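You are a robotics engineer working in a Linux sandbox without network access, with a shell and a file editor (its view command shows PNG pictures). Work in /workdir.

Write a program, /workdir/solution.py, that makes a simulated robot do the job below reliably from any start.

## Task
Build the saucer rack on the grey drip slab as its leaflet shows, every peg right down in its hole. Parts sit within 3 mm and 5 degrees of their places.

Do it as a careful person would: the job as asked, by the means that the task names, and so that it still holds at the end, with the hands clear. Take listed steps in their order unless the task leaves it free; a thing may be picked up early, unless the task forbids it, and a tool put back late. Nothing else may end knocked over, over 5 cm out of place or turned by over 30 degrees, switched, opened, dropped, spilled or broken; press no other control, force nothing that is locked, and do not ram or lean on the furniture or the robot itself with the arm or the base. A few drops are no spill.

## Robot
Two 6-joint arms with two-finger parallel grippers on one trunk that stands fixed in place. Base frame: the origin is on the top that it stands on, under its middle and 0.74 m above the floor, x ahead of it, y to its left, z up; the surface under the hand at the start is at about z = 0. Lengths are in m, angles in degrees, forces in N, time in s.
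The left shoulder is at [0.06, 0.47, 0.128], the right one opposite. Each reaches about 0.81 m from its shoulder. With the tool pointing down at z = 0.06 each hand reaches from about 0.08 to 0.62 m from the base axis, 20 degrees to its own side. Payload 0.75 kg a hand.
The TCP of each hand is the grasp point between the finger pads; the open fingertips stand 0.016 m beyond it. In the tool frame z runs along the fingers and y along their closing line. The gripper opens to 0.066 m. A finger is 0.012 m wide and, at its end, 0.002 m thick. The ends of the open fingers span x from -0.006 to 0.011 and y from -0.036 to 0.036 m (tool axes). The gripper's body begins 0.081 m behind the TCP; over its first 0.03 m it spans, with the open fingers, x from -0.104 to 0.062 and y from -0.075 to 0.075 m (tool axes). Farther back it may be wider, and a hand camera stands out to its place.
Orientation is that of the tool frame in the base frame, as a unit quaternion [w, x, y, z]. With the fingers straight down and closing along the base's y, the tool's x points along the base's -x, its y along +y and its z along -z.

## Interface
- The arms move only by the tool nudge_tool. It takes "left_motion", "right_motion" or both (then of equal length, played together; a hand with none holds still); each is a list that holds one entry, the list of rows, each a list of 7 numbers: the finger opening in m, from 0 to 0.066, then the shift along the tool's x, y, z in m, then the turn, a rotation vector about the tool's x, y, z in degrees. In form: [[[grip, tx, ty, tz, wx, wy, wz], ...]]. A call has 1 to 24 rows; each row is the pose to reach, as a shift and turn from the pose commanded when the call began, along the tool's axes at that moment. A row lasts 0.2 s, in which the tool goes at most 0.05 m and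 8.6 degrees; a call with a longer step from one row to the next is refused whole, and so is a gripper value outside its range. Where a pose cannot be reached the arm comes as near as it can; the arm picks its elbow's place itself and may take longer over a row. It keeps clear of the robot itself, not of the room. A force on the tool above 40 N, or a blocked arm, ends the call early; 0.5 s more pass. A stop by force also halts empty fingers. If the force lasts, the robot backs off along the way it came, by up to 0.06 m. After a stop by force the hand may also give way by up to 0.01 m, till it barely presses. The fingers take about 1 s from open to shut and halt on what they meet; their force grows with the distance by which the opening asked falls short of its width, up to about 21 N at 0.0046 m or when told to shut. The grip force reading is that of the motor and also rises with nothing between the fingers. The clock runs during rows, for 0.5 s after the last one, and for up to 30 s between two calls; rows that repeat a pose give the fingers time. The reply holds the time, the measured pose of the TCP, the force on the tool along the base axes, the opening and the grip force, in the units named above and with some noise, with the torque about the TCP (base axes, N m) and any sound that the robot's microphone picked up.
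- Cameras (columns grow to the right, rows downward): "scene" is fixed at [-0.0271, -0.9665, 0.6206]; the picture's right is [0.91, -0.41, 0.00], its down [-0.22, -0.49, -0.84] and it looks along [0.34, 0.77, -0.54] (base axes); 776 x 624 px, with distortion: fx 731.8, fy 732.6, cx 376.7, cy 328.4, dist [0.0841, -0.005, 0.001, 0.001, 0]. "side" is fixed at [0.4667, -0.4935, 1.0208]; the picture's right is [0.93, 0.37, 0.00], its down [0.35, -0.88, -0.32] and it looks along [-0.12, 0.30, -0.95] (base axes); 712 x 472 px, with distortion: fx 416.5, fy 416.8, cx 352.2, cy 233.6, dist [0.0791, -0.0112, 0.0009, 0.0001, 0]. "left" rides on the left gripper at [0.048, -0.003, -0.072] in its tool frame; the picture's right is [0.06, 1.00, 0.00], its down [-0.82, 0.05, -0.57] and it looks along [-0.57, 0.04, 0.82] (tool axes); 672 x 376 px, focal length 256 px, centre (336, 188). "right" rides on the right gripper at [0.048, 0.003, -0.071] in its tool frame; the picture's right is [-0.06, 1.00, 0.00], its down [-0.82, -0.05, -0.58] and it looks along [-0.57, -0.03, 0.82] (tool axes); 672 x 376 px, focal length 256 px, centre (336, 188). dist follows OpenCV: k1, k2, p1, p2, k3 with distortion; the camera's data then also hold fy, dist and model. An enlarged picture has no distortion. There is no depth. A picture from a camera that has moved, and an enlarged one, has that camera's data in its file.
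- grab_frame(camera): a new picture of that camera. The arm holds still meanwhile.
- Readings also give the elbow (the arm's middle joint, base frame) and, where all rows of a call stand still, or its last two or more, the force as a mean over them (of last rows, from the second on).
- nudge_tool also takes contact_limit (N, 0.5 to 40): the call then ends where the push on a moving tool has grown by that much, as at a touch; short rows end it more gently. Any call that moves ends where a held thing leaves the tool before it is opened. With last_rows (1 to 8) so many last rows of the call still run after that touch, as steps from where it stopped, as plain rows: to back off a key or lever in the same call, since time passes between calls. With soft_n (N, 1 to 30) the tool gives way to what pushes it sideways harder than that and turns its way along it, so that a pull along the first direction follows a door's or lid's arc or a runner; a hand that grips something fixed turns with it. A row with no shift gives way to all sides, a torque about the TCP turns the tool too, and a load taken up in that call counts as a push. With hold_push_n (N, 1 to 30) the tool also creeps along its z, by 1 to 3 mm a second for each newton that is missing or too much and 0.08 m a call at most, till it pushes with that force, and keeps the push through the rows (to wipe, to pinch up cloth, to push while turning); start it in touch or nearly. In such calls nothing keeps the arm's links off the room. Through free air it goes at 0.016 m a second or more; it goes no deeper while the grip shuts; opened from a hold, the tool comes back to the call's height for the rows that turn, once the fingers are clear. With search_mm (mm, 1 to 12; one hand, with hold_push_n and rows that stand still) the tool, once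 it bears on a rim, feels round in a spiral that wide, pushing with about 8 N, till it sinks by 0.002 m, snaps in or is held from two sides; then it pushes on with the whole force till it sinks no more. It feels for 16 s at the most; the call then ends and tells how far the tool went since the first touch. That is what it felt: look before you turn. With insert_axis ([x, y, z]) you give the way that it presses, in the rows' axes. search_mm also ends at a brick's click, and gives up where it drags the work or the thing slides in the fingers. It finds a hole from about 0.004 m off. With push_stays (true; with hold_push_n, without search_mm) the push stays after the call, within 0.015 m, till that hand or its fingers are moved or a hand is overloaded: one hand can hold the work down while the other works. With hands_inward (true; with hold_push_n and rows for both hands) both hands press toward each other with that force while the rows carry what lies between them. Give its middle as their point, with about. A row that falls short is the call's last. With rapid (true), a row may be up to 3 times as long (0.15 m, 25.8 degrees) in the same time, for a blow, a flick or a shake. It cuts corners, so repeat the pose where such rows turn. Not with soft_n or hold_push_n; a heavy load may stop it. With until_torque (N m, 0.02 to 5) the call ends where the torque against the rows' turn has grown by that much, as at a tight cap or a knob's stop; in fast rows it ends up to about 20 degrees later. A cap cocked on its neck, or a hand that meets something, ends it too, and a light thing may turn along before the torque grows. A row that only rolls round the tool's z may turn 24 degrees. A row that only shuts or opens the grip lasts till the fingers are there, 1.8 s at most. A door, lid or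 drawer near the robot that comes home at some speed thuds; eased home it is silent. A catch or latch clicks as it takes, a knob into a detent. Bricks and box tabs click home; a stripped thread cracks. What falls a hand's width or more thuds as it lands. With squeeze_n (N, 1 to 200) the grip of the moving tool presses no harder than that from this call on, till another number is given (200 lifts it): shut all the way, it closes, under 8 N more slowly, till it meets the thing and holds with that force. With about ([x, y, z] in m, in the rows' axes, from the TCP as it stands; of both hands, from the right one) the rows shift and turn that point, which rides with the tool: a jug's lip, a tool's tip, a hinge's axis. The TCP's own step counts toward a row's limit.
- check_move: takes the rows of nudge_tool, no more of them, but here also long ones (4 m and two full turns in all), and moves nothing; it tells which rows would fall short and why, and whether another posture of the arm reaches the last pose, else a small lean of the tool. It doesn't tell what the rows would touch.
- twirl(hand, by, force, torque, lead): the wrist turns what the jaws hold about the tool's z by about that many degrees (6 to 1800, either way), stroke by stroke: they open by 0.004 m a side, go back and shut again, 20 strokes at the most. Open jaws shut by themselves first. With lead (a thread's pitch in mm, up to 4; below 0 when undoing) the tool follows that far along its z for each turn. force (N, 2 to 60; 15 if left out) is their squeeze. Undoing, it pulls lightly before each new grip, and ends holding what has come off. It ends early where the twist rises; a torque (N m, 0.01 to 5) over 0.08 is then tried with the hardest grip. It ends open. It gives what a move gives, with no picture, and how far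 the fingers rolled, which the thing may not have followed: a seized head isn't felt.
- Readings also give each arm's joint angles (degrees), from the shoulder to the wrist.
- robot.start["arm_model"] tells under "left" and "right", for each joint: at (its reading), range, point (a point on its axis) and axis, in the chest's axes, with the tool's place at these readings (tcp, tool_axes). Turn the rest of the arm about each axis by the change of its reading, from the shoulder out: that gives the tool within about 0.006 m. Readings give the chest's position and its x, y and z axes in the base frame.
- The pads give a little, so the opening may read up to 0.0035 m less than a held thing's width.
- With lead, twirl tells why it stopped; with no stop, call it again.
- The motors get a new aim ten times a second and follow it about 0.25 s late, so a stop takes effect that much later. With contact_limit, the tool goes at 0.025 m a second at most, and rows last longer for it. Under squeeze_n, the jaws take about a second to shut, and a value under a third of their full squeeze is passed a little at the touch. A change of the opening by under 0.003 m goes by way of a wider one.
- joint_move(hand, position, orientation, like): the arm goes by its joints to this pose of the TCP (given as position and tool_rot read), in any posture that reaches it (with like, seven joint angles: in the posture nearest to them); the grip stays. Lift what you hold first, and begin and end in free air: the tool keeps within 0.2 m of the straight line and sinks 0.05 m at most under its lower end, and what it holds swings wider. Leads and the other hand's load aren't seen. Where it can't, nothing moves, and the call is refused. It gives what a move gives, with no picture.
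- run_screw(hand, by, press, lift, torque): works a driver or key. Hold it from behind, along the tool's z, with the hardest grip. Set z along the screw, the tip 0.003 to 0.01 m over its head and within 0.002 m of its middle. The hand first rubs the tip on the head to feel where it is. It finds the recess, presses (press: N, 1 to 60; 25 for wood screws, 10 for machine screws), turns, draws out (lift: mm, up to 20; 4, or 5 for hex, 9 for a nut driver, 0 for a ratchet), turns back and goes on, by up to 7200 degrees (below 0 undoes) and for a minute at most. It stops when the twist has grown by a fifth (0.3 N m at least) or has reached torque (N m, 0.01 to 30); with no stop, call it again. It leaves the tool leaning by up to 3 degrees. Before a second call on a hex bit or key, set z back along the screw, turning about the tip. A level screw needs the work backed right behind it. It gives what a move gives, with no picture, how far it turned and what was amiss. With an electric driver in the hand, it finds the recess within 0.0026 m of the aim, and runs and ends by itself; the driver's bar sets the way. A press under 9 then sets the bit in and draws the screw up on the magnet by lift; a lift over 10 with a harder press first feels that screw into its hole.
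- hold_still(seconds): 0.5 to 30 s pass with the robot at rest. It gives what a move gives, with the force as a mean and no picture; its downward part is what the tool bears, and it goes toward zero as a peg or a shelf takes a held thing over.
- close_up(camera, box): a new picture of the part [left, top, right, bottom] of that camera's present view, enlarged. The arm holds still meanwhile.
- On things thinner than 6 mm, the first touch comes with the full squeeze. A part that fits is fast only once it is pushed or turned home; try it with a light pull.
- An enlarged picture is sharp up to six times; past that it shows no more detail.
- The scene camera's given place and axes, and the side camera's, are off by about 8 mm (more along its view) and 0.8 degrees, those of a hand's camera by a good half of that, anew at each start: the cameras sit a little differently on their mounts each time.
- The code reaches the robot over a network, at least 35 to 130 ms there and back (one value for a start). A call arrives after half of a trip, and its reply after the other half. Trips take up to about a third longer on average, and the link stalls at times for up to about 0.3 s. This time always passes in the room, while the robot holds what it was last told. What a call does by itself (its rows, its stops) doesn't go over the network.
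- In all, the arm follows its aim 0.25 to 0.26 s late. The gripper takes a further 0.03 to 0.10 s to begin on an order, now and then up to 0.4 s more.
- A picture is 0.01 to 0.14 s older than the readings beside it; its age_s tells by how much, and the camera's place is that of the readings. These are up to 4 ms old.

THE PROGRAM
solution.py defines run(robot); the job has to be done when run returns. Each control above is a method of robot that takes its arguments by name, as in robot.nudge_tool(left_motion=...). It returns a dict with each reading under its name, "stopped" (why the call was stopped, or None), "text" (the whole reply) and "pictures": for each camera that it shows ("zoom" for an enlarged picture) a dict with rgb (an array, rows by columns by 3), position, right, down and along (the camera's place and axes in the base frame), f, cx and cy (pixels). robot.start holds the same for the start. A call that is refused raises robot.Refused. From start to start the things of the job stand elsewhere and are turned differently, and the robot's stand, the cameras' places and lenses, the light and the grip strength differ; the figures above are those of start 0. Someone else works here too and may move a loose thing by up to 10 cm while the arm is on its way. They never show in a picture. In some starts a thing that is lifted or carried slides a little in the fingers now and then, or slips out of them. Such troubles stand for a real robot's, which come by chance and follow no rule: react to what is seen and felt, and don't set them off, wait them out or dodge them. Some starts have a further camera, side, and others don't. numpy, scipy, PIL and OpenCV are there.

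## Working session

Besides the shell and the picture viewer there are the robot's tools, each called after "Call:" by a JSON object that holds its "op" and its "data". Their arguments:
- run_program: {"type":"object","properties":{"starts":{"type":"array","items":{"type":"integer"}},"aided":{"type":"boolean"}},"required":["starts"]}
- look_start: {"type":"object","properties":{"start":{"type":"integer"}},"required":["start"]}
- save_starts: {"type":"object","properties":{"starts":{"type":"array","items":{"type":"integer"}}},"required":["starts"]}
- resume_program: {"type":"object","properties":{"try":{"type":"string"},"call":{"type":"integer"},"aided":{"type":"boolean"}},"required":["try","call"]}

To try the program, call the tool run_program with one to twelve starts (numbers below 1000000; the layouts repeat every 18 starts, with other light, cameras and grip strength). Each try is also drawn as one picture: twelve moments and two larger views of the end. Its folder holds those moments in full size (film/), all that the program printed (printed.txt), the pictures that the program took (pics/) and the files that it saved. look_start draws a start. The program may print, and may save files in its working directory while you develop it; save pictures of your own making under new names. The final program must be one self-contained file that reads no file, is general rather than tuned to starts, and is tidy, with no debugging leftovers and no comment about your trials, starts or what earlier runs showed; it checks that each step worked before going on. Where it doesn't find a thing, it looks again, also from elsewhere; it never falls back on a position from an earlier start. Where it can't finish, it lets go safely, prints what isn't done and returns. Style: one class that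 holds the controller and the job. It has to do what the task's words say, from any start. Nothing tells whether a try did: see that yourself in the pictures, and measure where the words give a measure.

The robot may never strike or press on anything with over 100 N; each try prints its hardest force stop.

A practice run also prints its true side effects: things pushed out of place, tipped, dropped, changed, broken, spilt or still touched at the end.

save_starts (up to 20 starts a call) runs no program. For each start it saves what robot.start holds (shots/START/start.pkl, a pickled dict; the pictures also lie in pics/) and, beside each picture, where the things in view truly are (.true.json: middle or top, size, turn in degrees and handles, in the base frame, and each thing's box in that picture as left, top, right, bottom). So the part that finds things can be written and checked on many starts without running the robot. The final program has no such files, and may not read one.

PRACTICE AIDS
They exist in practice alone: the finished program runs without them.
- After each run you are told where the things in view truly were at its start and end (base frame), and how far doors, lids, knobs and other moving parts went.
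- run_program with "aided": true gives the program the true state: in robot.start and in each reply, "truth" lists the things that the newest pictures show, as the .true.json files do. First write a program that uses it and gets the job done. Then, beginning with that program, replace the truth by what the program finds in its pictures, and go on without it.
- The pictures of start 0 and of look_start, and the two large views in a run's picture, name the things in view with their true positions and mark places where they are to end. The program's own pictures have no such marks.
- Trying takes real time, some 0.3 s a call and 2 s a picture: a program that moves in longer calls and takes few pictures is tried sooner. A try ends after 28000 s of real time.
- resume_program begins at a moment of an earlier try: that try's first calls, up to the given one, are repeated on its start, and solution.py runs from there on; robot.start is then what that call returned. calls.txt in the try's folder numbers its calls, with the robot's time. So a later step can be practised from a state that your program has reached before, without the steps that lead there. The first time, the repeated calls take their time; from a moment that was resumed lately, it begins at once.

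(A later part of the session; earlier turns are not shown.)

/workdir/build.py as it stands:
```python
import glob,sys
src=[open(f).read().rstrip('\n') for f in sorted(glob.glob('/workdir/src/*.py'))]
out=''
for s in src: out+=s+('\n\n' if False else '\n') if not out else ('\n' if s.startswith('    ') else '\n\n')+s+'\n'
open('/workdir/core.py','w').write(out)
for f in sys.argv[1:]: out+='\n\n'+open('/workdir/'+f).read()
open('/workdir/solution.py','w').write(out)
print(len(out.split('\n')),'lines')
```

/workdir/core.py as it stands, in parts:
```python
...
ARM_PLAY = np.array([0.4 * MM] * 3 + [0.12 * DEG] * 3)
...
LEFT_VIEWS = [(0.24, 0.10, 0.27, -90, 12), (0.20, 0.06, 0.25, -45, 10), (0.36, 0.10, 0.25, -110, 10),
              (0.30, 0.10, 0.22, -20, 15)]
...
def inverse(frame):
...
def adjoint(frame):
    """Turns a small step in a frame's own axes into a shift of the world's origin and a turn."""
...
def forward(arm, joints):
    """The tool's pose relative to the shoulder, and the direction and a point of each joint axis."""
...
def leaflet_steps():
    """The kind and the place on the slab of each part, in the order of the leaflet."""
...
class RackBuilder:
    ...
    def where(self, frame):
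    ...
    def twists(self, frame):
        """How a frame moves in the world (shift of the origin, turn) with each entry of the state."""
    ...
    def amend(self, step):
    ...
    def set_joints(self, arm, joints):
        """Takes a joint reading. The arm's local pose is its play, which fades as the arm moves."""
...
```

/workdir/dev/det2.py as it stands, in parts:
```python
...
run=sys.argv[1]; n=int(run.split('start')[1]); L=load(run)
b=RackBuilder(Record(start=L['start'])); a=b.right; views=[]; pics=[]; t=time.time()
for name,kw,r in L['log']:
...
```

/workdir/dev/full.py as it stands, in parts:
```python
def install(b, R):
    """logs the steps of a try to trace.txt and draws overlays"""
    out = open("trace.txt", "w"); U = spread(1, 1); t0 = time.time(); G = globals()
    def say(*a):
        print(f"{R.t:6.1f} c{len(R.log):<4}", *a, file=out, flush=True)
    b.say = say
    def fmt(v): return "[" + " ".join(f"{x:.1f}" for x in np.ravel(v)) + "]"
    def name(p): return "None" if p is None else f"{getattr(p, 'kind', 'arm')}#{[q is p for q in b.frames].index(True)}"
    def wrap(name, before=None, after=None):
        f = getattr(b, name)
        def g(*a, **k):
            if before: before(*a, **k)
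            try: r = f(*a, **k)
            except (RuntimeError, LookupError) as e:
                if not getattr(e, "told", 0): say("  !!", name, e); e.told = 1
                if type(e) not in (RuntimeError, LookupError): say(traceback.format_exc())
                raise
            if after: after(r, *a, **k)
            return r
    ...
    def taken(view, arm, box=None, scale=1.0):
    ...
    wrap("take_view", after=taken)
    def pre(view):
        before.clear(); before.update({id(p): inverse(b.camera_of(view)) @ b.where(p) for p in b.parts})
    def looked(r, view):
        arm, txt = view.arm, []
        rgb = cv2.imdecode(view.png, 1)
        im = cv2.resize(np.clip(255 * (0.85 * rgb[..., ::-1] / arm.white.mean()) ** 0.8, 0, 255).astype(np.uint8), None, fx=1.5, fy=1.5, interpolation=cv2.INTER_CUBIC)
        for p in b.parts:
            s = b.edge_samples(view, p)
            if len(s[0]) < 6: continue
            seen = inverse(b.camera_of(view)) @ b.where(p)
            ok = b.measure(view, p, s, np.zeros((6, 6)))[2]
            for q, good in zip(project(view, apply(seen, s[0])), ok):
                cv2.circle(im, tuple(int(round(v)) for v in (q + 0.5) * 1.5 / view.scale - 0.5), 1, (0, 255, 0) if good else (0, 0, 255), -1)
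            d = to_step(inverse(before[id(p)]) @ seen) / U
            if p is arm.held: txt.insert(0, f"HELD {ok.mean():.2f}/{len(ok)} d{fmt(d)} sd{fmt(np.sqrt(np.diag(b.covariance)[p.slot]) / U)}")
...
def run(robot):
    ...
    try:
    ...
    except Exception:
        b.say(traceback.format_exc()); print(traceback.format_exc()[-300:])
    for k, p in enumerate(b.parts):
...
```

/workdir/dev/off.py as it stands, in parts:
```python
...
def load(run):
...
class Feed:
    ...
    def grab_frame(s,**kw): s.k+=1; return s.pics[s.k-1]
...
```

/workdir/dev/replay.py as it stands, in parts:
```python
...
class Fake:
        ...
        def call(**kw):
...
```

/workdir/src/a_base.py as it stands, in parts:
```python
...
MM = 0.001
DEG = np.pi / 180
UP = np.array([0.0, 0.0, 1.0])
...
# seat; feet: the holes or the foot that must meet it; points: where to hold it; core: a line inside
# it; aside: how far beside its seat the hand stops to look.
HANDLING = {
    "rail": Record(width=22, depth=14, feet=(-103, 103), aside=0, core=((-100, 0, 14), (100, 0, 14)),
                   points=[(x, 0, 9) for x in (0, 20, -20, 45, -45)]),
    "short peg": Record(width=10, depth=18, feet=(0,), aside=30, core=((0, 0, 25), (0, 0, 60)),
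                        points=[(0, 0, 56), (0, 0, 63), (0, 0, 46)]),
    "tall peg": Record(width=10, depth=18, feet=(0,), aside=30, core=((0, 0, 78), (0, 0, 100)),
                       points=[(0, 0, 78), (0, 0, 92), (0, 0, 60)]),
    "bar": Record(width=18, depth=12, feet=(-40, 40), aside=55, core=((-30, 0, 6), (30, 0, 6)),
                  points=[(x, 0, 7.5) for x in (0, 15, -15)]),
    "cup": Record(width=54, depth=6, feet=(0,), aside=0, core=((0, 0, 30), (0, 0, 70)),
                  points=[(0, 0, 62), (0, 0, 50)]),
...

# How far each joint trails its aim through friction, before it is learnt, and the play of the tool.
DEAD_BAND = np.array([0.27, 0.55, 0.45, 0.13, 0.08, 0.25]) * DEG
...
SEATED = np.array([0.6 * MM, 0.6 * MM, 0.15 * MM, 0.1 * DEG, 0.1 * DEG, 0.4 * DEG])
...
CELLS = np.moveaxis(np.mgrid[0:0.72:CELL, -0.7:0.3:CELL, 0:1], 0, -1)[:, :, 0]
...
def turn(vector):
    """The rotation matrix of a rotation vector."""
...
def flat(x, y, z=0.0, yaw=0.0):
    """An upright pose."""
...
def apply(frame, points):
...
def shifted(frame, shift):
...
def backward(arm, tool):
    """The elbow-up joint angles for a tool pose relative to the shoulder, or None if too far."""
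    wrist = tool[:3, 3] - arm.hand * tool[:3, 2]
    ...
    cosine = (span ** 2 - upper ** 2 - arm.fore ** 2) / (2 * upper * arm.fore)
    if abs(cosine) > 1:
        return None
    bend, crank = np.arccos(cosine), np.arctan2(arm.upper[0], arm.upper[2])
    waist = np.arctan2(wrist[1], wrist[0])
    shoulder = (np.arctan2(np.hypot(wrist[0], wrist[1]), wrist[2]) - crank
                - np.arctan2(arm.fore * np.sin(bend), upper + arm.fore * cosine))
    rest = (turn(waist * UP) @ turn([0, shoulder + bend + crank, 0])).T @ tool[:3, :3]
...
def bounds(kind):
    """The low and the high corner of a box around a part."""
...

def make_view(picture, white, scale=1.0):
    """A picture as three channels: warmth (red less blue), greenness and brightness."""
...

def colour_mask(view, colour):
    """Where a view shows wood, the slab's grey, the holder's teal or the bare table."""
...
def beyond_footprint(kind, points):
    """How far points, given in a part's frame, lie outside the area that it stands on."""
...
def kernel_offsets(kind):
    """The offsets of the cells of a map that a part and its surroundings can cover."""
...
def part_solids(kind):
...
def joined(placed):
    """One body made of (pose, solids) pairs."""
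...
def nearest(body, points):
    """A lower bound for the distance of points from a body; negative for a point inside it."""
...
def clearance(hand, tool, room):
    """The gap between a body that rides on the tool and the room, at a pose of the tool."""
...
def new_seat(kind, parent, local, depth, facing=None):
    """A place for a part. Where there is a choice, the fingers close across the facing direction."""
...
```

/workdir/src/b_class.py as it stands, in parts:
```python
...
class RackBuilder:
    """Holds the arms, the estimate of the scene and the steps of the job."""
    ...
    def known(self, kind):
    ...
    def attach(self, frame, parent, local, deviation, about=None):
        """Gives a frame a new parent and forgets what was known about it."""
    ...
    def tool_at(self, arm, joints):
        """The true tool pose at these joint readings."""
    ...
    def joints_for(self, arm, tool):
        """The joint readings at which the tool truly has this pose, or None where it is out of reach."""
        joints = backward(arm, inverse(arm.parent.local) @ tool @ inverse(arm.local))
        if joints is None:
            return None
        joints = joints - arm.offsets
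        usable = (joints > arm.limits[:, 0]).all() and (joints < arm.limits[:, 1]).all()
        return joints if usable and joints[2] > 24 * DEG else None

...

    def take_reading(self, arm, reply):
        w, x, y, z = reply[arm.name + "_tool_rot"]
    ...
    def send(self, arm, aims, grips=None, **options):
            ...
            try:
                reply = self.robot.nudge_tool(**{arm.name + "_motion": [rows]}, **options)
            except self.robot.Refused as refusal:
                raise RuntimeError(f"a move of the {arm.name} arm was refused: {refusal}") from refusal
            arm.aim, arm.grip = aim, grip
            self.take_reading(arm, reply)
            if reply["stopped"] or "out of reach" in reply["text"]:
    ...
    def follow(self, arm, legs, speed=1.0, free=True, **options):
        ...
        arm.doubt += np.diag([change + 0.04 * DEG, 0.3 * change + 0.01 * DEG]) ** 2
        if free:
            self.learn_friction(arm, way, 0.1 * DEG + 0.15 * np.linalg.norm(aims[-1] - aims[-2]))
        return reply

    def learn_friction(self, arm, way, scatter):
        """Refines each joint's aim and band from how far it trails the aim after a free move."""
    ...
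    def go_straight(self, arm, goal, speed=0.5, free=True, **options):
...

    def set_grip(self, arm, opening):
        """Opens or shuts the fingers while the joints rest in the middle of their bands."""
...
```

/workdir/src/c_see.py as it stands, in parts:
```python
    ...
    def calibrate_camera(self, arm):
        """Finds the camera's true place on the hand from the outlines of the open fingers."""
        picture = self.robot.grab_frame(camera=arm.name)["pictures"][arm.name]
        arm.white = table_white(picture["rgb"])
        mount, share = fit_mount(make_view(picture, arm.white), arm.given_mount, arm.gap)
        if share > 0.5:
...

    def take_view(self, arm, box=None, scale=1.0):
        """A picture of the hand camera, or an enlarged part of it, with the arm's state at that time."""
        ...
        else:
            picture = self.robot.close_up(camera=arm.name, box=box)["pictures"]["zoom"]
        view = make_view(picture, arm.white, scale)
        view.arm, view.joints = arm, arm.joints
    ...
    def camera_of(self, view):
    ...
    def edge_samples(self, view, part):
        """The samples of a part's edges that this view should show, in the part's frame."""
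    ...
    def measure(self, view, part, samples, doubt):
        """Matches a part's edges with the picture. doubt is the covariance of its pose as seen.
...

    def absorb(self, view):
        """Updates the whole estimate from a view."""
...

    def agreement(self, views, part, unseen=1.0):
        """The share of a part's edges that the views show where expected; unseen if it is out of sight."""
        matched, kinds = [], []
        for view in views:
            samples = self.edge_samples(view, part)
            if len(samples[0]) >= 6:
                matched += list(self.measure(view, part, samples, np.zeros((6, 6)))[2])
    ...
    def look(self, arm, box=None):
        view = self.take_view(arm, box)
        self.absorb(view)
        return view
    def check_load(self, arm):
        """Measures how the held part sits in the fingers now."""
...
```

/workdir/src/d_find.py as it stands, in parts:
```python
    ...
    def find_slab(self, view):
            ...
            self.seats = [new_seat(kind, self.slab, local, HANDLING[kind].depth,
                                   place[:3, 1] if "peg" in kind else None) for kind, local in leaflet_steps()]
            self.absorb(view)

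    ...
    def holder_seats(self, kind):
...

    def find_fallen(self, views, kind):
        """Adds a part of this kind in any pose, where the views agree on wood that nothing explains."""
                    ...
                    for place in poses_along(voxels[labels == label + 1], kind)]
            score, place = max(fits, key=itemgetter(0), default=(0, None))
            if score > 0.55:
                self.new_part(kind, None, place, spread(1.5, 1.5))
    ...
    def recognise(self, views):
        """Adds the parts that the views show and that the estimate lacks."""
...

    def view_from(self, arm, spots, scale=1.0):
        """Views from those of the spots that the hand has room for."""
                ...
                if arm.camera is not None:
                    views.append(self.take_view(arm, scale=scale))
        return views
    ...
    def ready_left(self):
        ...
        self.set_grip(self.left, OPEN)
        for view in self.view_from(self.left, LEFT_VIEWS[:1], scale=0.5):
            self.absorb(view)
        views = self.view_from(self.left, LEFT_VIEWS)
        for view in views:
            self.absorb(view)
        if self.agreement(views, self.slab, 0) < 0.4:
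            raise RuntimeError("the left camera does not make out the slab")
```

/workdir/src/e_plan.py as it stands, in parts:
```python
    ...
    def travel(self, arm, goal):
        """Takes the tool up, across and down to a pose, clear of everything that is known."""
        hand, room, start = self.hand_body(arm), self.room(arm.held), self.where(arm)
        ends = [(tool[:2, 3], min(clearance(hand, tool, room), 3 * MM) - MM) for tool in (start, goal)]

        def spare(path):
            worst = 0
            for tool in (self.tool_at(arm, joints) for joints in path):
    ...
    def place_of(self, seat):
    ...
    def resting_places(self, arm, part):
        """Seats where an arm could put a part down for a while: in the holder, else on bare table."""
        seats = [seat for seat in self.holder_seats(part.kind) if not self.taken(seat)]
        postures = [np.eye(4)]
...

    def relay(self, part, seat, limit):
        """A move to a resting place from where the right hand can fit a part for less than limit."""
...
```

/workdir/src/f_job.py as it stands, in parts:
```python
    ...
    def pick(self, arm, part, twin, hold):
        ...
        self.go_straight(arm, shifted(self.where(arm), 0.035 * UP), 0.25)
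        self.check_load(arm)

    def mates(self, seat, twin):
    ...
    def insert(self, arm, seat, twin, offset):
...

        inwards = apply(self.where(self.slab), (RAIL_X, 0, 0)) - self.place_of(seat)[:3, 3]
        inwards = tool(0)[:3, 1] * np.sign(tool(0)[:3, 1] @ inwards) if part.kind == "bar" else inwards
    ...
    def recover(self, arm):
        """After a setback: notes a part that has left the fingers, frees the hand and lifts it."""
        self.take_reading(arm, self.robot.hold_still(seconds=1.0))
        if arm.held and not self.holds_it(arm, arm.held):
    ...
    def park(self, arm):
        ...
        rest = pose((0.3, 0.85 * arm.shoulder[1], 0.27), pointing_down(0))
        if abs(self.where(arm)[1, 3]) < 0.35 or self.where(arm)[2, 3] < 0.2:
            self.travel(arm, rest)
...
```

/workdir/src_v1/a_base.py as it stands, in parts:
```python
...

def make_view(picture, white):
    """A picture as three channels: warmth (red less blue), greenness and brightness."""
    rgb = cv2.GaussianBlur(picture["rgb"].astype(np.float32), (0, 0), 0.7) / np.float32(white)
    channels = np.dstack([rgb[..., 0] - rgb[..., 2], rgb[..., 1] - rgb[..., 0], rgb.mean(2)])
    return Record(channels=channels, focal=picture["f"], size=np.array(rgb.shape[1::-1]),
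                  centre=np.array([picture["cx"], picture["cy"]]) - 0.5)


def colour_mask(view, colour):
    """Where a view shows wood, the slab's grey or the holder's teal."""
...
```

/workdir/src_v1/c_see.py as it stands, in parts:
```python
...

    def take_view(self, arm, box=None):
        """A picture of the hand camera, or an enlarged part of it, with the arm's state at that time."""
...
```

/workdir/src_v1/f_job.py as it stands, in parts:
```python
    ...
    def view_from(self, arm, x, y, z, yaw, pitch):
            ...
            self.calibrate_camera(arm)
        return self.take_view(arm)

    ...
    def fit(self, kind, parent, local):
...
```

View /tmp/m.png

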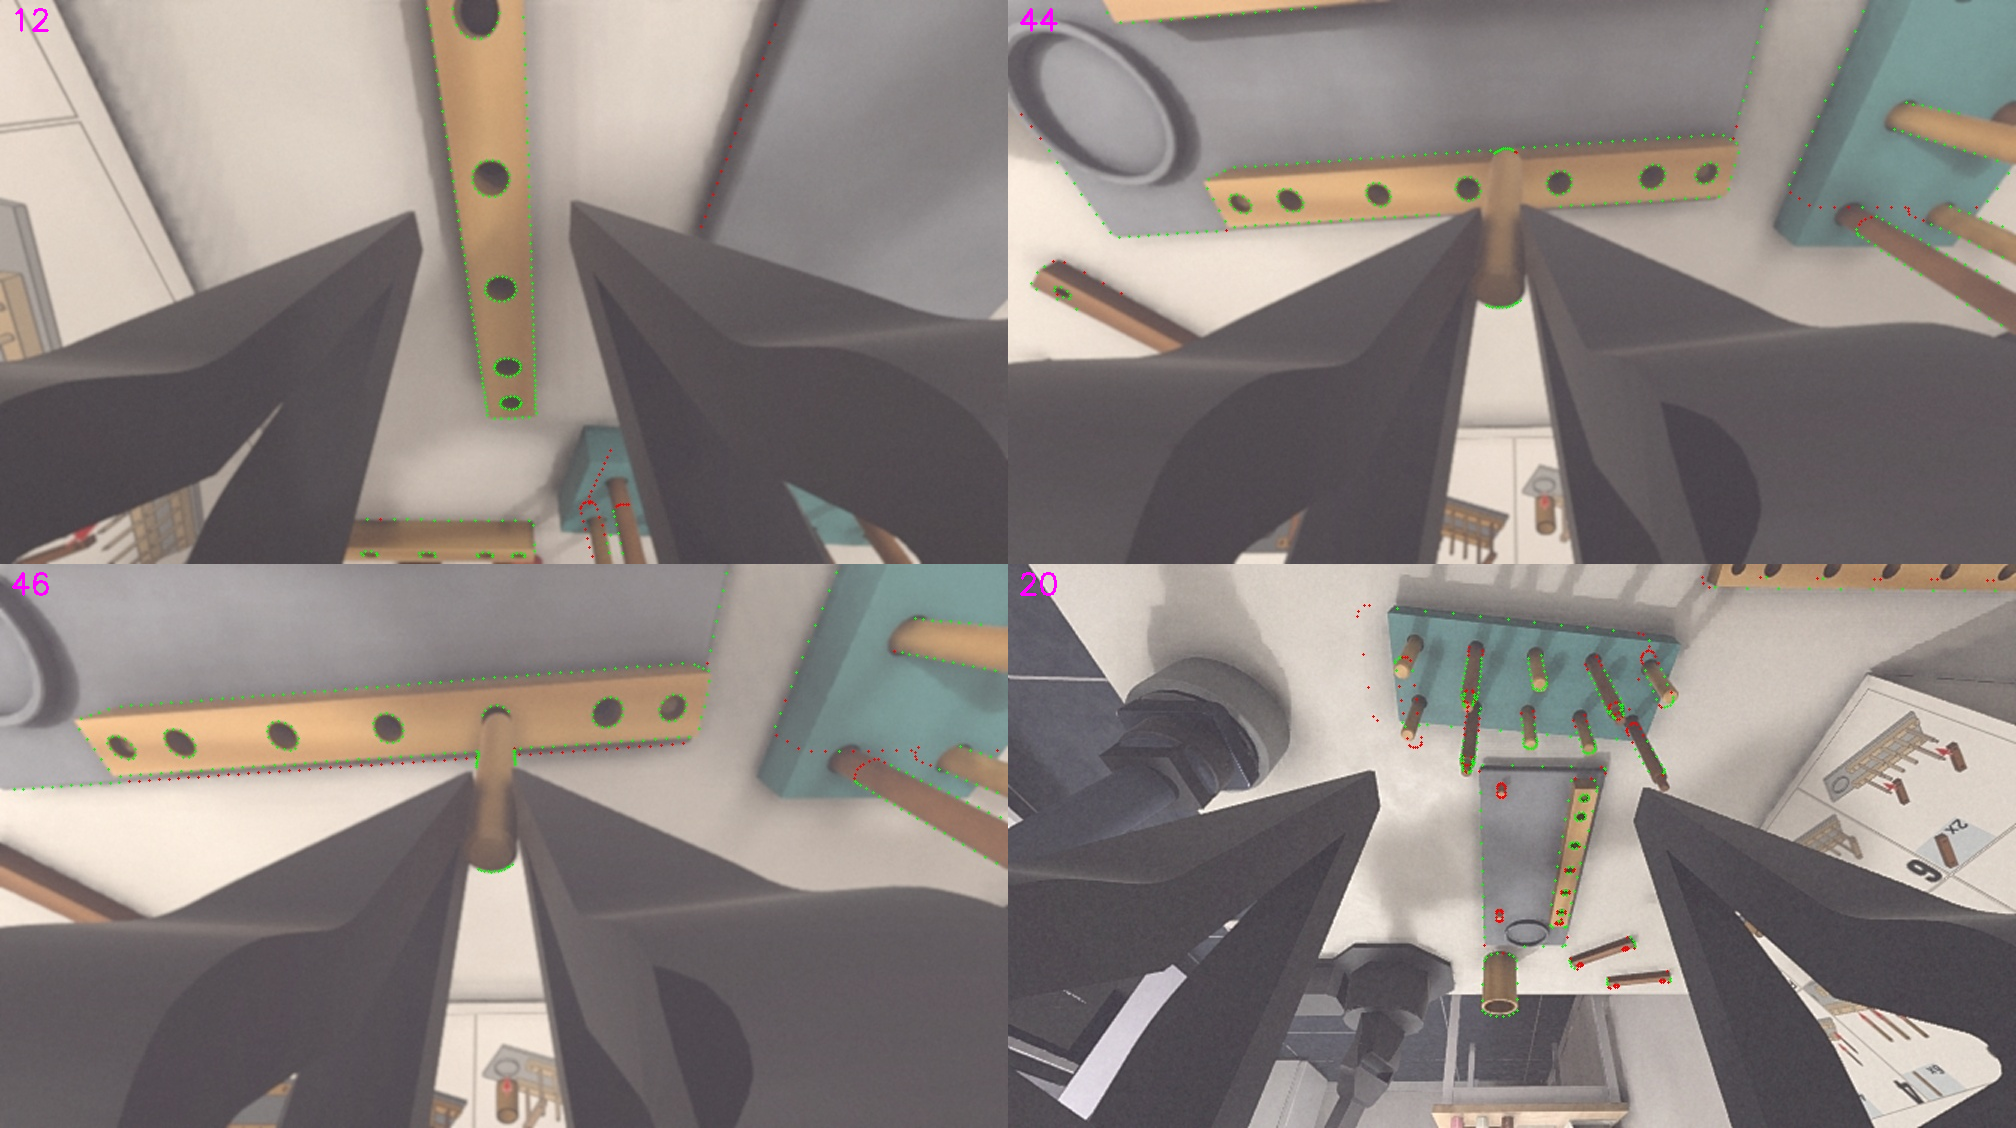

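```bash
cd /workdir && tail -60 runs/009_start33/trace.txt | head -24 | cut -c1-200; python3 - <<'EOF'
s=open('src/c_see.py').read()
old=s[s.index("    def absorb(self, view):"):s.index("    def agreement(")]
new='''    def evidence(self, view, samples, doubt, least):
        """The information in a view about the whole state, and its pull on it.

        doubt sets how far edges are looked for. A part counts if the least share of its edges match.
        """
        information, pull = np.zeros(doubt.shape), np.zeros(len(doubt))
        camera = self.twists(view.arm.camera)
        for part, own in zip(self.parts, samples):
            if len(own[0]) >= 6:
                slopes = adjoint(inverse(self.where(part))) @ (self.twists(part) - camera)
                weight, tug, matched = self.measure(view, part, own, slopes @ doubt @ slopes.T)
                if matched.mean() >= least:
                    information += slopes.T @ weight @ slopes
                    pull += slopes.T @ tug
        return information, pull

    def absorb(self, views):
        """Updates the whole estimate from one arm's views. Of several, each has a play of its own."""
        arm = views[0].arm
        present, play, size = arm.joints, arm.slot, len(self.covariance)
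        self.set_joints(arm, views[0].joints)
        total, posterior = np.zeros(size), self.covariance
        for round_, share in enumerate((1.0, 0.7, 0.4, 0.2, 0.1, 0.0, 0.0)):
            if round_ % 2 == 0:
                samples = [[self.edge_samples(view, part) for part in self.parts] for view in views]
            information, pull = np.zeros((size, size)), np.zeros(size)
            for view, own in zip(views, samples):
                arm.joints, arm.link = view.joints, forward(arm, view.joints + arm.offsets)[0]
                weight, tug = self.evidence(view, own, posterior + share ** 2 * self.covariance,
                                            0.3 * (round_ > 3))
                if len(views) > 1:
                    lost = weight[:, play] @ np.linalg.inv(np.diag(ARM_PLAY ** -2) + weight[play, play])
                    weight, tug = weight - lost @ weight[play], tug - lost @ tug[play]
                information, pull = information + weight, pull + tug
            posterior = np.linalg.solve(np.eye(size) + self.covariance @ information, self.covariance)
            step = posterior @ (pull + information @ total) - total
            self.amend(step)
            total += step
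        self.covariance = (posterior + posterior.T) / 2
        self.set_joints(arm, present)

'''
s=s.replace(old,new).replace("self.absorb(view)","self.absorb([view])"); open('src/c_see.py','w').write(s)
s=open('src/d_find.py').read()
s=s.replace("""leaflet_steps()]
            self.absorb(view)""","""leaflet_steps()]
            self.absorb([view])""")
s=s.replace("""        for view in views:
            self.absorb(view)
        for part in self.parts:""","""        self.absorb(views)
        for part in self.parts:""")
s=s.replace("""        for view in self.view_from(self.left, LEFT_VIEWS[:1], scale=0.5):
            self.absorb(view)
        views = self.view_from(self.left, LEFT_VIEWS)
        for view in views:
            self.absorb(view)
""","""        views = self.view_from(self.left, LEFT_VIEWS)
        self.absorb(views)
""")
open('src/d_find.py','w').write(s)
EOF
python3 build.py; cd dev; for r in 009_start33 007_start2 005_start11 005_start15; do OMP_NUM_THREADS=1 python3 det2.py $r | cut -c1-100 | head -9; done
```

```text
1207.4 c820  PLACE right short peg None [275.3 -454.7 5.0]
1210.2 c821    !! travel the right arm was stopped: stopped in row 9 (right hand): the force on the tool passed its limit at 52 N (the readings are from after the stop); the commanded pose is now the 
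1210.2 c821  RECOVER real 1450
1211.7 c822  RECOVER real 1451
1215.6 c824  PUT_ASIDE real 1454
1215.6 c824  PLACE right short peg None [275.3 -454.7 5.0]
1218.1 c825    !! travel the right arm was stopped: stopped in row 9 (right hand): the force on the tool passed its limit at 62 N (the readings are from after the stop); the commanded pose is now the 
1218.1 c825  RECOVER real 1456
1219.7 c826  RECOVER real 1458
1223.5 c828  PUT_ASIDE real 1462
1223.5 c828  PLACE right short peg None [275.3 -454.7 5.0]
1226.1 c829    !! travel the right arm was stopped: stopped in row 8 (right hand): the force on the tool passed its limit at 40 N (the readings are from after the stop); the commanded pose is now the 
1226.1 c829  RECOVER real 1464
1227.7 c830  RECOVER real 1465
1231.6 c832  PUT_ASIDE real 1468
1231.6 c832  PLACE right short peg None [275.3 -454.7 5.0]
1234.5 c833    !! travel the right arm was stopped: stopped in row 9 (right hand): the force on the tool passed its limit at 47 N (the readings are from after the stop); the commanded pose is now the 
1234.5 c833  RECOVER real 1471
1236.0 c834  RECOVER real 1472
1239.9 c836  PUT_ASIDE real 1476
1239.9 c836  PLACE right short peg None [275.3 -454.7 5.0]
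1242.6 c837    !! travel the right arm was stopped: stopped in row 9 (right hand): the force on the tool passed its limit at 40 N (the readings are from after the stop); the commanded pose is now the 
1242.6 c837  RECOVER real 1479
1244.2 c838  RECOVER real 1481
1677 lines
time 13.30339241027832 missing [] cards 2
slab [ 265.53 -193.93    0.05] -89.1 0.98 | drip slab [-15.47   6.07] -90.0
pins [ 265.53 -193.93    0.05] -89.1 0.97 | drip slab [-15.47   6.07] -90.0
holder [243.52  48.87  -0.02] 177.2 0.92 | short peg [-20.48 -16.13] 86.0
rail [ 401.82 -138.11   -0.  ] 96.8 0.97 | peg rail [-16.18   7.89] -84.0
rail [477.13 134.24  -0.  ] 2.0 0.86 | peg rail [-20.87   9.24] -179.0
cup [ 231.29 -413.13    0.02] -0.0 1.0 | teaspoon holder [-11.71   5.87] -168.0
bar [ 478.15 -465.54   -0.01] 13.5 0.75 | handle bar [-11.85   9.46] -167.0
bar [ 393.43 -377.52   -0.03] 38.3 0.75 | handle bar [-12.57   7.48] -142.0
time 13.046747922897339 missing [] cards 2
slab [ 289.41 -249.78    0.06] -89.9 0.97 | peg rail [-109.59  -12.78] 84.0
pins [ 289.41 -249.78    0.06] -89.9 0.92 | peg rail [-109.59  -12.78] 84.0
holder [300.42  18.16  -0.02] 3.0 0.95 | peg holder [8.42 0.16] -87.0
rail [ 475.61 -267.21   -0.  ] 87.4 0.97 | peg rail [8.61 0.79] 87.0
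rail [ 407.08 -236.74   -0.02] 84.2 0.98 | peg rail [8.08 0.26] 84.0
cup [ 246.34 -465.93    0.02] 0.0 0.99 | teaspoon holder [8.34 0.07] -143.0
bar [ 304.81 -554.56   -0.02] 23.5 0.8 | handle bar [8.81 0.44] -156.0
bar [ 405.61 -449.62   -0.02] 76.0 0.73 | handle bar [8.61 0.38] -104.0
time 13.060877323150635 missing [] cards 2
slab [ 288.37 -195.59    0.05] -89.7 0.98 | peg rail [-111.63  -53.59] 85.0
pins [ 288.37 -195.59    0.05] -89.7 0.92 | peg rail [-111.63  -53.59] 85.0
holder [312.72  86.05  -0.02] 165.8 0.9 | peg holder [5.72 4.05] -105.0
rail [ 461.84 -194.38   -0.01] 90.1 0.99 | peg rail [6.84 5.62] 90.0
rail [ 407.4  -136.81   -0.02] 85.5 0.95 | peg rail [7.4  5.19] 85.0
cup [ 306.34 -442.75    0.01] -0.0 1.0 | teaspoon holder [9.34 4.25] 43.0
bar [ 432.05 -434.28   -0.  ] 143.0 0.83 | handle bar [9.05 5.72] -37.0
bar [ 499.87 -248.85   -0.01] 89.7 0.83 | handle bar [7.87 5.15] 89.0
time 13.022974967956543 missing [] cards 2
slab [ 265.78 -193.87    0.03] -89.4 0.93 | drip slab [-15.22   6.13] -90.0
pins [ 265.78 -193.87    0.03] -89.4 0.99 | drip slab [-15.22   6.13] -90.0
holder [244.6   49.3   -0.01] 176.9 0.93 | short peg [-19.4 -15.7] 86.0
rail [478.59 133.68   0.  ] 1.8 0.94 | peg rail [-19.41   8.68] -179.0
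rail [ 402.08 -138.39   -0.  ] 96.5 1.0 | peg rail [-15.92   7.61] -84.0
cup [ 230.76 -412.7     0.01] -0.0 1.0 | teaspoon holder [-12.24   6.3 ] -168.0
bar [ 477.4  -466.1    -0.02] 13.4 0.83 | handle bar [-12.6   8.9] -167.0
bar [ 393.06 -377.79   -0.02] 38.2 0.81 | handle bar [-12.94   7.21] -142.0
```

```bash
cd /workdir && grep -n "passed its limit" runs/009_start33/trace.txt | head -3 | cut -c1-120; n=$(grep -n "passed its limit" runs/009_start33/trace.txt | head -1 | cut -d: -f1); sed -n "$((n-12)),$((n+1))p" runs/009_start33/trace.txt | cut -c1-150; python3 - <<'EOF'
import pickle
L=pickle.load(open('/workdir/runs/009_start33/log.pkl','rb'))
for k in (819,820): 
    r=L['log'][k][2]; print({a:b for a,b in r.items() if a.startswith('right')})
print([ (k,r.get('sound') or [l for l in r['text'].split('\n') if 'sound' in l or 'heard' in l]) for k,(n,kw,r) in enumerate(L['log']) if 'sound' in r['text'] or 'heard' in r['text']][:5])
print(L['log'][35][2].keys()); print(L['log'][35][2]['truth'][:2])
EOF
```

```text
1016: 827.6 c615    !! go_straight the right arm was stopped: stopped in row 9 (right hand): the force on the tool passe
1194:1033.9 c733    !! go_straight the right arm was stopped: stopped in row 6 (right hand): the force on the tool passe
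1199:1042.1 c737    !! travel the right arm was stopped: stopped in row 9 (right hand): the force on the tool passed its
 815.2 c607      travel right [307.0 23.5 146.7] err [-0.1 -3.5 3.1] gap 8.5
 815.2 c608      look295  HELD 0.38/102 d[-2.4 -0.1 -0.2 -0.0 1.3 -0.0] sd[0.9 0.2 1.5 0.1 1.1 2.2]; bar#11 0.33/15 d[-0.9 -0.4 0.3]; tall peg#14 0.02
 815.2 c608       slip gain 43.5 [0.0 0.0 -17.0 0.0 14.0 0.0] JUMP
 815.2 c608      look295  HELD 0.67/73 d[-4.5 -0.6 0.7 -0.8 5.2 -0.2] sd[1.5 0.2 1.9 0.2 1.5 2.2]; bar#11 0.33/15 d[0.0 -0.1 0.0]; tall peg#14 0.02/50
 815.2 c609      look296 zoom HELD 0.69/154 d[-5.4 0.4 1.2 0.4 5.8 0.1] sd[1.0 0.2 1.8 0.2 1.1 2.2]; holder#7 0.08/25 d[0.0 -0.1 0.1]; tall peg#14 0.0
 820.1 c610      go z112 err [1.0 2.4 6.3] [0.7 -0.4 0.1] F [0.1 0.3 7.3] gap 8.5
 820.1 c611      look297  HELD 0.35/71 d[-0.0 0.0 -0.0 -0.0 0.1 -0.0] sd[1.1 0.2 1.8 0.2 1.1 2.2]; tall peg#14 0.09/89 d[-0.1 -0.1 -0.1]; short peg#21
 820.1 c611       slip gain 5.7 [2.0 0.0 -1.0 0.0 5.0 -0.0] JUMP
 820.1 c611      look297  HELD 0.35/65 d[1.8 0.6 -0.3 0.3 -0.9 0.1] sd[2.2 0.3 2.2 0.3 1.7 2.2]; tall peg#14 0.09/89 d[0.0 -0.0 -0.0]; short peg#21 0.
 820.1 c612      look298 zoom HELD 0.38/149 d[2.2 -0.2 -0.3 -0.1 -0.9 -0.0] sd[1.4 0.2 2.2 0.2 1.6 2.2]; short peg#21 0.04/81 d[-0.0 0.0 0.0]
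 822.6 c613      go z101 err [2.3 5.3 25.2] [3.0 -1.6 0.0] F [0.5 0.9 20.9] gap 8.5
 825.4 c614      go z101 err [2.3 4.7 24.5] [2.8 -1.6 0.1] F [-1.6 1.5 30.4] gap 8.5
 827.6 c615    !! go_straight the right arm was stopped: stopped in row 9 (right hand): the force on the tool passed its limit at 42 N (the readings a
 827.6 c615  RECOVER real 1105
{'right_position': [0.3382, -0.4064, 0.069], 'right_tool_rot': [0.041, -0.389, 0.92, -0.021], 'right_wrist_force': [0.1, 0.2, -2.8], 'right_ft_torque': [0.0, -0.05, 0.0], 'right_finger_gap': 0.0085, 'right_finger_force': 32.2, 'right_joint angles': [14.1, -7.9, 0.0, 131.4, -2.3, 51.6, -30.3], 'right_elbow': [0.0769, -0.4659, 0.433], "right joints allow a turn about the tool's z of": [200.0, -140.0]}
{'right_position': [0.3404, -0.4046, 0.0177], 'right_tool_rot': [0.048, -0.385, 0.921, -0.02], 'right_wrist_force': [-1.3, 0.0, 4.1], 'right_ft_torque': [-0.02, 0.19, 0.03], 'right_finger_gap': 0.0085, 'right_finger_force': 33.1, 'right_joint angles': [14.1, -0.7, 0.0, 135.8, -2.3, 39.2, -29.5], 'right_elbow': [0.1142, -0.456, 0.429], "right joints allow a turn about the tool's z of": [200.0, -140.0]}
[]
dict_keys(['stopped', 'text', 'taken', 'truth', 'pictures'])
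[{'name': 'peg rail', 'centre': [0.498, 0.125, 0.009], 'size': [0.228, 0.022, 0.018], 'yaw': -179.0, 'tilt': 0, 'foot_top_z': [0.0, 0.018]}, {'name': 'peg rail', 'centre': [0.416, -0.148, 0.035], 'size': [0.228, 0.022, 0.018], 'yaw': -84.0, 'tilt': 1, 'foot_top_z': [0.025, 0.046]}]
```

View /workdir/runs/009_start33/film.png

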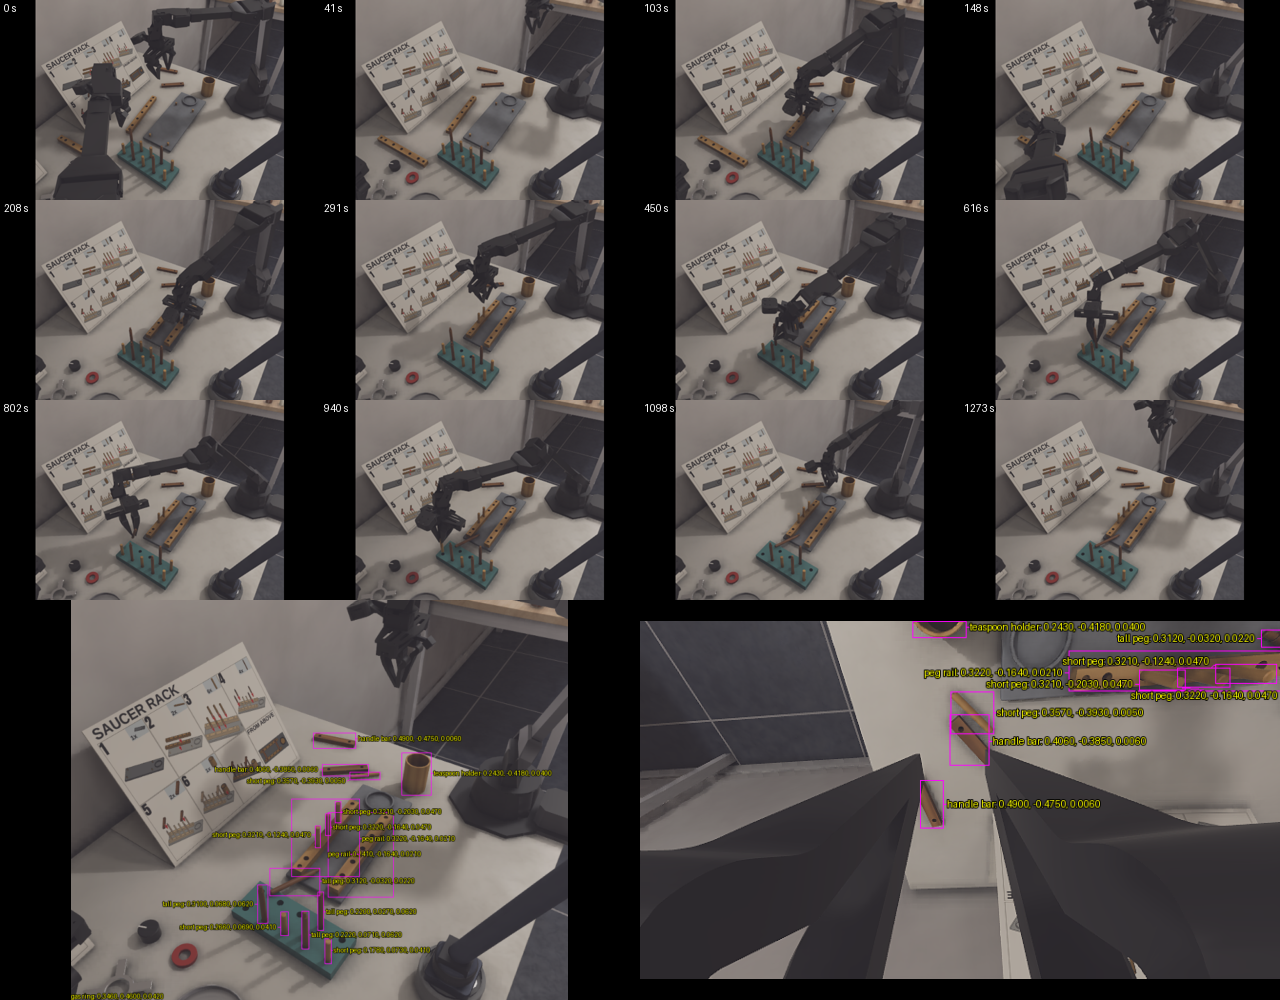

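```bash
cd /workdir && python3 - <<'EOF'
def sub(f,a,b,n=1):
    s=open(f).read(); assert s.count(a)>=1,(f,a); open(f,'w').write(s.replace(a,b))
A,B,C,D,E,F=['src/'+n for n in ('a_base.py','b_class.py','c_see.py','d_find.py','e_plan.py','f_job.py')]
sub(A,'''relative to the shoulder, or None if too far."""''','''relative to the shoulder; stretched if too far."""''')
sub(A,'''    if abs(cosine) > 1:
        return None
    bend, crank = np.arccos(cosine), np.arctan2''','''    bend, crank = np.arccos(np.clip(cosine, -1, 1)), np.arctan2''')
sub(A,"upper + arm.fore * cosine))","upper + arm.fore * np.cos(bend)))")
sub(B,'''        joints = backward(arm, inverse(arm.parent.local) @ tool @ inverse(arm.local))
        if joints is None:
            return None
        joints = joints - arm.offsets
''','''        joints = backward(arm, inverse(arm.parent.local) @ tool @ inverse(arm.local)) - arm.offsets
''')
sub(B,"joints[2] > 24 * DEG else None","joints[2] > LEAST_BEND else None")
sub(A,"# How far each joint trails","# The elbow's angle below which an arm is too stretched to steer.\nLEAST_BEND = 24 * DEG\n# How far each joint trails")
sub(B,'''        if free:
            self.learn_friction(''','''        if free:
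            if reply[arm.name + "_wrist_force"][2] > 10 and (self.where(arm) - self.tool_at(arm, reached))[2, 3] > 0.006:
                raise RuntimeError(f"the {arm.name} hand has met something on its way down")
            self.learn_friction(''')
sub(B,'''    def set_grip(self''','''    def unfold(self, arm, goal):
        """Takes a stretched arm to a pose by its joints, since the tool cannot be steered from there."""
        joints = self.joints_for(arm, goal)
        tool = shifted(forward(arm, joints)[0], arm.shoulder)
        x, y, z, w = Rotation.from_matrix(tool[:3, :3]).as_quat().tolist()
        self.take_reading(arm, self.call("joint_move", hand=arm.name, position=tool[:3, 3].tolist(),
                                         orientation=[w, x, y, z], like=[0, 0, 0, 90, 0, 90, 0]))
        arm.aim = joints

    def set_grip(self''')
sub(B,'''            try:
                reply = self.robot.nudge_tool(**{arm.name + "_motion": [rows]}, **options)
            except self.robot.Refused as refusal:
                raise RuntimeError(f"a move of the {arm.name} arm was refused: {refusal}") from refusal
''','''            reply = self.call("nudge_tool", **{arm.name + "_motion": [rows]}, **options)
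''')
sub(B,'''    def take_reading(self''','''    def call(self, control, **arguments):
        try:
            return getattr(self.robot, control)(**arguments)
        except self.robot.Refused as refusal:
            raise RuntimeError(f"{control} was refused: {refusal}") from refusal

    def take_reading(self''')
sub(C,'self.robot.grab_frame(camera=arm.name)','self.call("grab_frame", camera=arm.name)')
sub(C,'self.robot.close_up(camera=arm.name, box=box)','self.call("close_up", camera=arm.name, box=box)')
sub(F,'self.robot.hold_still(seconds=1.0)','self.call("hold_still", seconds=1.0)')
sub(F,'''        if abs(self.where(arm)[1, 3]) < 0.35 or''','''        if arm.joints[2] < LEAST_BEND + 10 * DEG and self.where(arm)[2, 3] > 0.19:
            self.unfold(arm, rest)
        elif abs(self.where(arm)[1, 3]) < 0.35 or''')
# aside
sub(A,"aside: how far beside its seat the hand stops to look.","aside: where the hand stops beside its seat to look, along the tool's x and y.")
sub(A,"feet=(-103, 103), aside=0,","feet=(-103, 103), aside=(0, 0),")
sub(A,"aside=30,","aside=(-15, 0),")
sub(A,"aside=55,","aside=(0, 55),")
sub(A,"feet=(0,), aside=0,","feet=(0,), aside=(0, 0),")
s=open(F).read(); old=s[s.index("        inwards = apply(self.where(self.slab)"):s.index("        self.check_load(arm)\n        self.go_straight(arm, tool(16)")]
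sub(F,old,'''        aside = tool(0)[:3, :2] @ HANDLING[part.kind].aside * (MM, MM, 0)
        self.travel(arm, shifted(tool(35), aside * (seat.parent is self.slab)))
''')
# travel refuses goals without room
sub(E,'''for tool in (start, goal)]
''','''for tool in (start, goal)]
        if ends[1][1] < -4 * MM:
            raise RuntimeError(f"the {arm.name} hand has no room at its goal")
''')
# resting places
s=open(E).read(); old=s[s.index("        seats = [seat for seat in self.holder_seats(part.kind) if not"):s.index("    def relay(")]
sub(E,old,'''        spots = []
        for yaw in np.arange(0, 180, 45) * DEG:
            near = beyond_footprint(part.kind, kernel_offsets(part.kind) @ turn(yaw * UP)[:2, :2]) < 0.012
            bare = cv2.filter2D(self.bare, -1, near / near.sum(), borderType=cv2.BORDER_CONSTANT) > 0.9
            spots += [flat(x, y, 0, yaw) for x, y, _ in CELLS[::15, ::15][bare[::15, ::15]]
                      if 0.1 < x < 0.5 and y > -0.48]
        middle, room = (arm.shoulder + self.right.shoulder) / 2 + (0.25, 0.05, 0), self.room(part)
        spots.sort(key=lambda spot: np.linalg.norm((spot[:3, 3] - middle)[:2]))
        body = joined([(np.eye(4), part_solids(part.kind))])
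        free = (spot for spot in spots if clearance(body, shifted(spot, 8 * MM * UP), room) > 10 * MM)
        seats = [seat for seat in self.holder_seats(part.kind) if not self.taken(seat)]
        seats += [new_seat(part.kind, None, spot, 0) for spot in islice(free, 0, 60, 3)]
        return [seat for seat in seats if all(np.linalg.norm((self.place_of(seat) - tool)[:2, 3]) > 0.03
                                              for tool in self.avoided)]

''')
# fallen parts must be above the table and clear of the leaflet
sub(D,'''            score, place = max(fits, key=itemgetter(0), default=(0, None))
''','''            score, place = max((fit for fit in fits if self.can_lie(kind, fit[1])), key=itemgetter(0),
                               default=(0, None))
''')
sub(D,'''    def find_fallen(self''','''    def can_lie(self, kind, place):
        """Whether a part in this pose would be above the table and inside nothing that is known."""
        body = joined([(np.eye(4), part_solids(kind))])
        middle = apply(place, np.mean(bounds(kind), 0))
        return apply(place, body.points)[:, 2].min() > -3 * MM and nearest(self.room(), middle[None]) > MM

    def find_fallen(self''')
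sub(D,'''    def view_from(self, arm, spots, scale=1.0):''','''    def view_from(self, arm, spots):''')
sub(D,"self.take_view(arm, scale=scale)","self.take_view(arm)")
sub(C,"def take_view(self, arm, box=None, scale=1.0):","def take_view(self, arm, box=None):")
sub(C,"make_view(picture, arm.white, scale)","make_view(picture, arm.white)")
s=open(A).read(); old=s[s.index("def make_view("):s.index("def colour_mask(")]
sub(A,old,'''def make_view(picture, white):
    """A picture as three channels: warmth (red less blue), greenness and brightness."""
    rgb = cv2.GaussianBlur(picture["rgb"].astype(np.float32), (0, 0), 0.7) / np.float32(white)
    channels = np.dstack([rgb[..., 0] - rgb[..., 2], rgb[..., 1] - rgb[..., 0], rgb.mean(2)])
    return Record(channels=channels, focal=picture["f"], size=np.array(rgb.shape[1::-1]),
                  centre=np.array([picture["cx"], picture["cy"]]) - 0.5)


''')
# harness
H='dev/full.py'
sub(H,'''    def pre(view):
        before.clear(); before.update({id(p): inverse(b.camera_of(view)) @ b.where(p) for p in b.parts})
    def looked(r, view):
''','''    def pre(views):
        before.clear(); before.update({(id(v), id(p)): inverse(b.camera_of(v)) @ b.where(p) for p in b.parts for v in views})
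    def looked(r, views):
        for view in views: draw(view)
    def draw(view):
''')
sub(H,"before[id(p)]","before[id(view), id(p)]")
sub(H,"    b.say = say\n","    b.say = say\n    def tell(*a):\n        say('PRINT', *a)\n        if a[0][:3] in ('The', 'Not', 'Giv') and 'again' not in a[0]: sys.stdout.write(a[0][:200] + chr(10))\n    G['print'] = lambda *a, **k: builtins.print(*a, **k) if k else tell(*a)\n")
sub(H,"def install(b, R):","import sys, builtins\n\n\ndef install(b, R):")
sub(H,"print(traceback.format_exc()[-300:])","builtins.print(traceback.format_exc()[-300:])")
EOF
python3 build.py; cat > dev/conv1.py <<'EOF'
"""how well the left arm's calibration converges from wrong offsets"""
from off import *
import copy
L=load('009_start33'); b=RackBuilder(Record(start=L['start'],Refused=KeyError)); views=[]; lv=[]
for k,(name,kw,r) in enumerate(L['log'][:62]):
    if name=='nudge_tool': a=b.right if 'right_motion' in kw else b.left; b.take_reading(a,r)
    elif name=='grab_frame':
        b.robot.grab_frame=lambda **k:r
        if a.camera is None: b.calibrate_camera(a); continue
        if a is b.right and k<25: views.append(b.take_view(a))
        if a is b.left and k>55: lv.append(b.take_view(a))
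    if k==24: b.recognise(views)
p=b.known('rail')[0]; b.attach(p,b.slab,b.seats[0].local,SEATED)
b.robot=None; rng=np.random.default_rng(1)
for t in range(14):
    c,v=copy.deepcopy((b,lv)); 
    off=0 if t==0 else true+rng.normal(size=6)*np.array([1.5,1.2,1.2,3.5,3.5,3.5])*DEG
    c.left.offsets=c.left.offsets+off
    c.absorb(v)
    if t==0: true=c.left.offsets.copy()
    print((off-true)/DEG,'->',c.left.offsets/DEG,[round(float(c.agreement(v,q,0)),2) for q in c.parts[:5]])
EOF
cd dev; sed -i "s/b=RackBuilder(Record(start=L\['start'\]))/b=RackBuilder(Record(start=L['start'],Refused=KeyError))/" det2.py; OMP_NUM_THREADS=1 python3 conv1.py
```

```text
1692 lines
[ 2.19  0.91 -2.17 -0.32 -0.55  2.19] -> [-2.19 -0.91  2.17  0.32  0.55 -2.19] [0.33, 0.33, 0.43, 0.44, 0.38]
[ 0.52  0.99  0.4  -4.56  3.17  1.56] -> [-3.03 -0.57  3.98  1.49 -1.9  -0.23] [0.0, 0.0, 0.16, 0.0, 0.29]
[-0.81  0.7   0.44  1.03  0.1   1.91] -> [-0.98 -0.33  0.8   1.53  0.61  1.38] [0.51, 0.65, 0.81, 0.98, 0.98]
[-1.1  -0.2  -0.58  2.1   0.14 -1.02] -> [-1.02 -0.37  0.71  1.52  0.67  1.36] [0.51, 0.65, 0.8, 0.98, 0.98]
[-1.17 -0.31  0.01 -0.96  4.53  3.52] -> [-4.84 -3.71  1.8  -0.52  4.55  3.42] [0.0, 0.06, 0.07, 0.0, 0.04]
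[-4.07 -2.27 -0.21 -1.48  0.75  0.76] -> [-6.54 -2.51  2.    1.38  3.15 -6.24] [0.0, 0.0, 0.16, 0.0, 0.03]
[ 3.18 -1.33 -0.45  7.15  2.26  2.32] -> [-0.17 -3.66  1.19  5.02  4.    2.14] [0.26, 0.0, 0.03, 0.11, 0.0]
[-0.77 -1.98  0.2   0.38 -4.3  -2.39] -> [-5.24 -0.77  3.54  4.85 -7.63  1.08] [0.04, 0.07, 0.02, 0.09, 0.0]
[-0.11 -1.13 -0.12  0.33  0.12 -1.77] -> [-0.8  -0.65  0.91  1.5   0.61  1.39] [0.51, 0.63, 0.81, 0.98, 0.98]
[ 0.89  1.07  0.39 -2.86  2.56 -1.76] -> [ 0.03 -1.37  4.47  0.47 -2.16  0.83] [0.42, 0.33, 0.51, 0.59, 0.02]
[ 1.32 -1.29  1.1  -0.07 -4.37 -1.1 ] -> [ 0.01 -1.35  2.96  0.02 -0.62  2.31] [0.15, 0.03, 0.42, 0.13, 0.99]
[ 0.08  0.33 -1.18 -3.88  0.7  -1.63] -> [-3.91 -2.77  2.19  2.5   2.77 -4.74] [0.05, 0.0, 0.05, 0.41, 0.17]
[ 0.35  0.91 -1.98  0.89  4.29 -1.04] -> [-0.8  -0.07  0.35  1.48  0.87  1.4 ] [0.51, 0.6, 0.81, 0.63, 0.98]
[-1.22  0.9   0.3   3.14 -1.21 -5.19] -> [-1.01 -0.31  0.8   1.54  0.6   1.33] [0.51, 0.63, 0.81, 0.98, 0.98]
```

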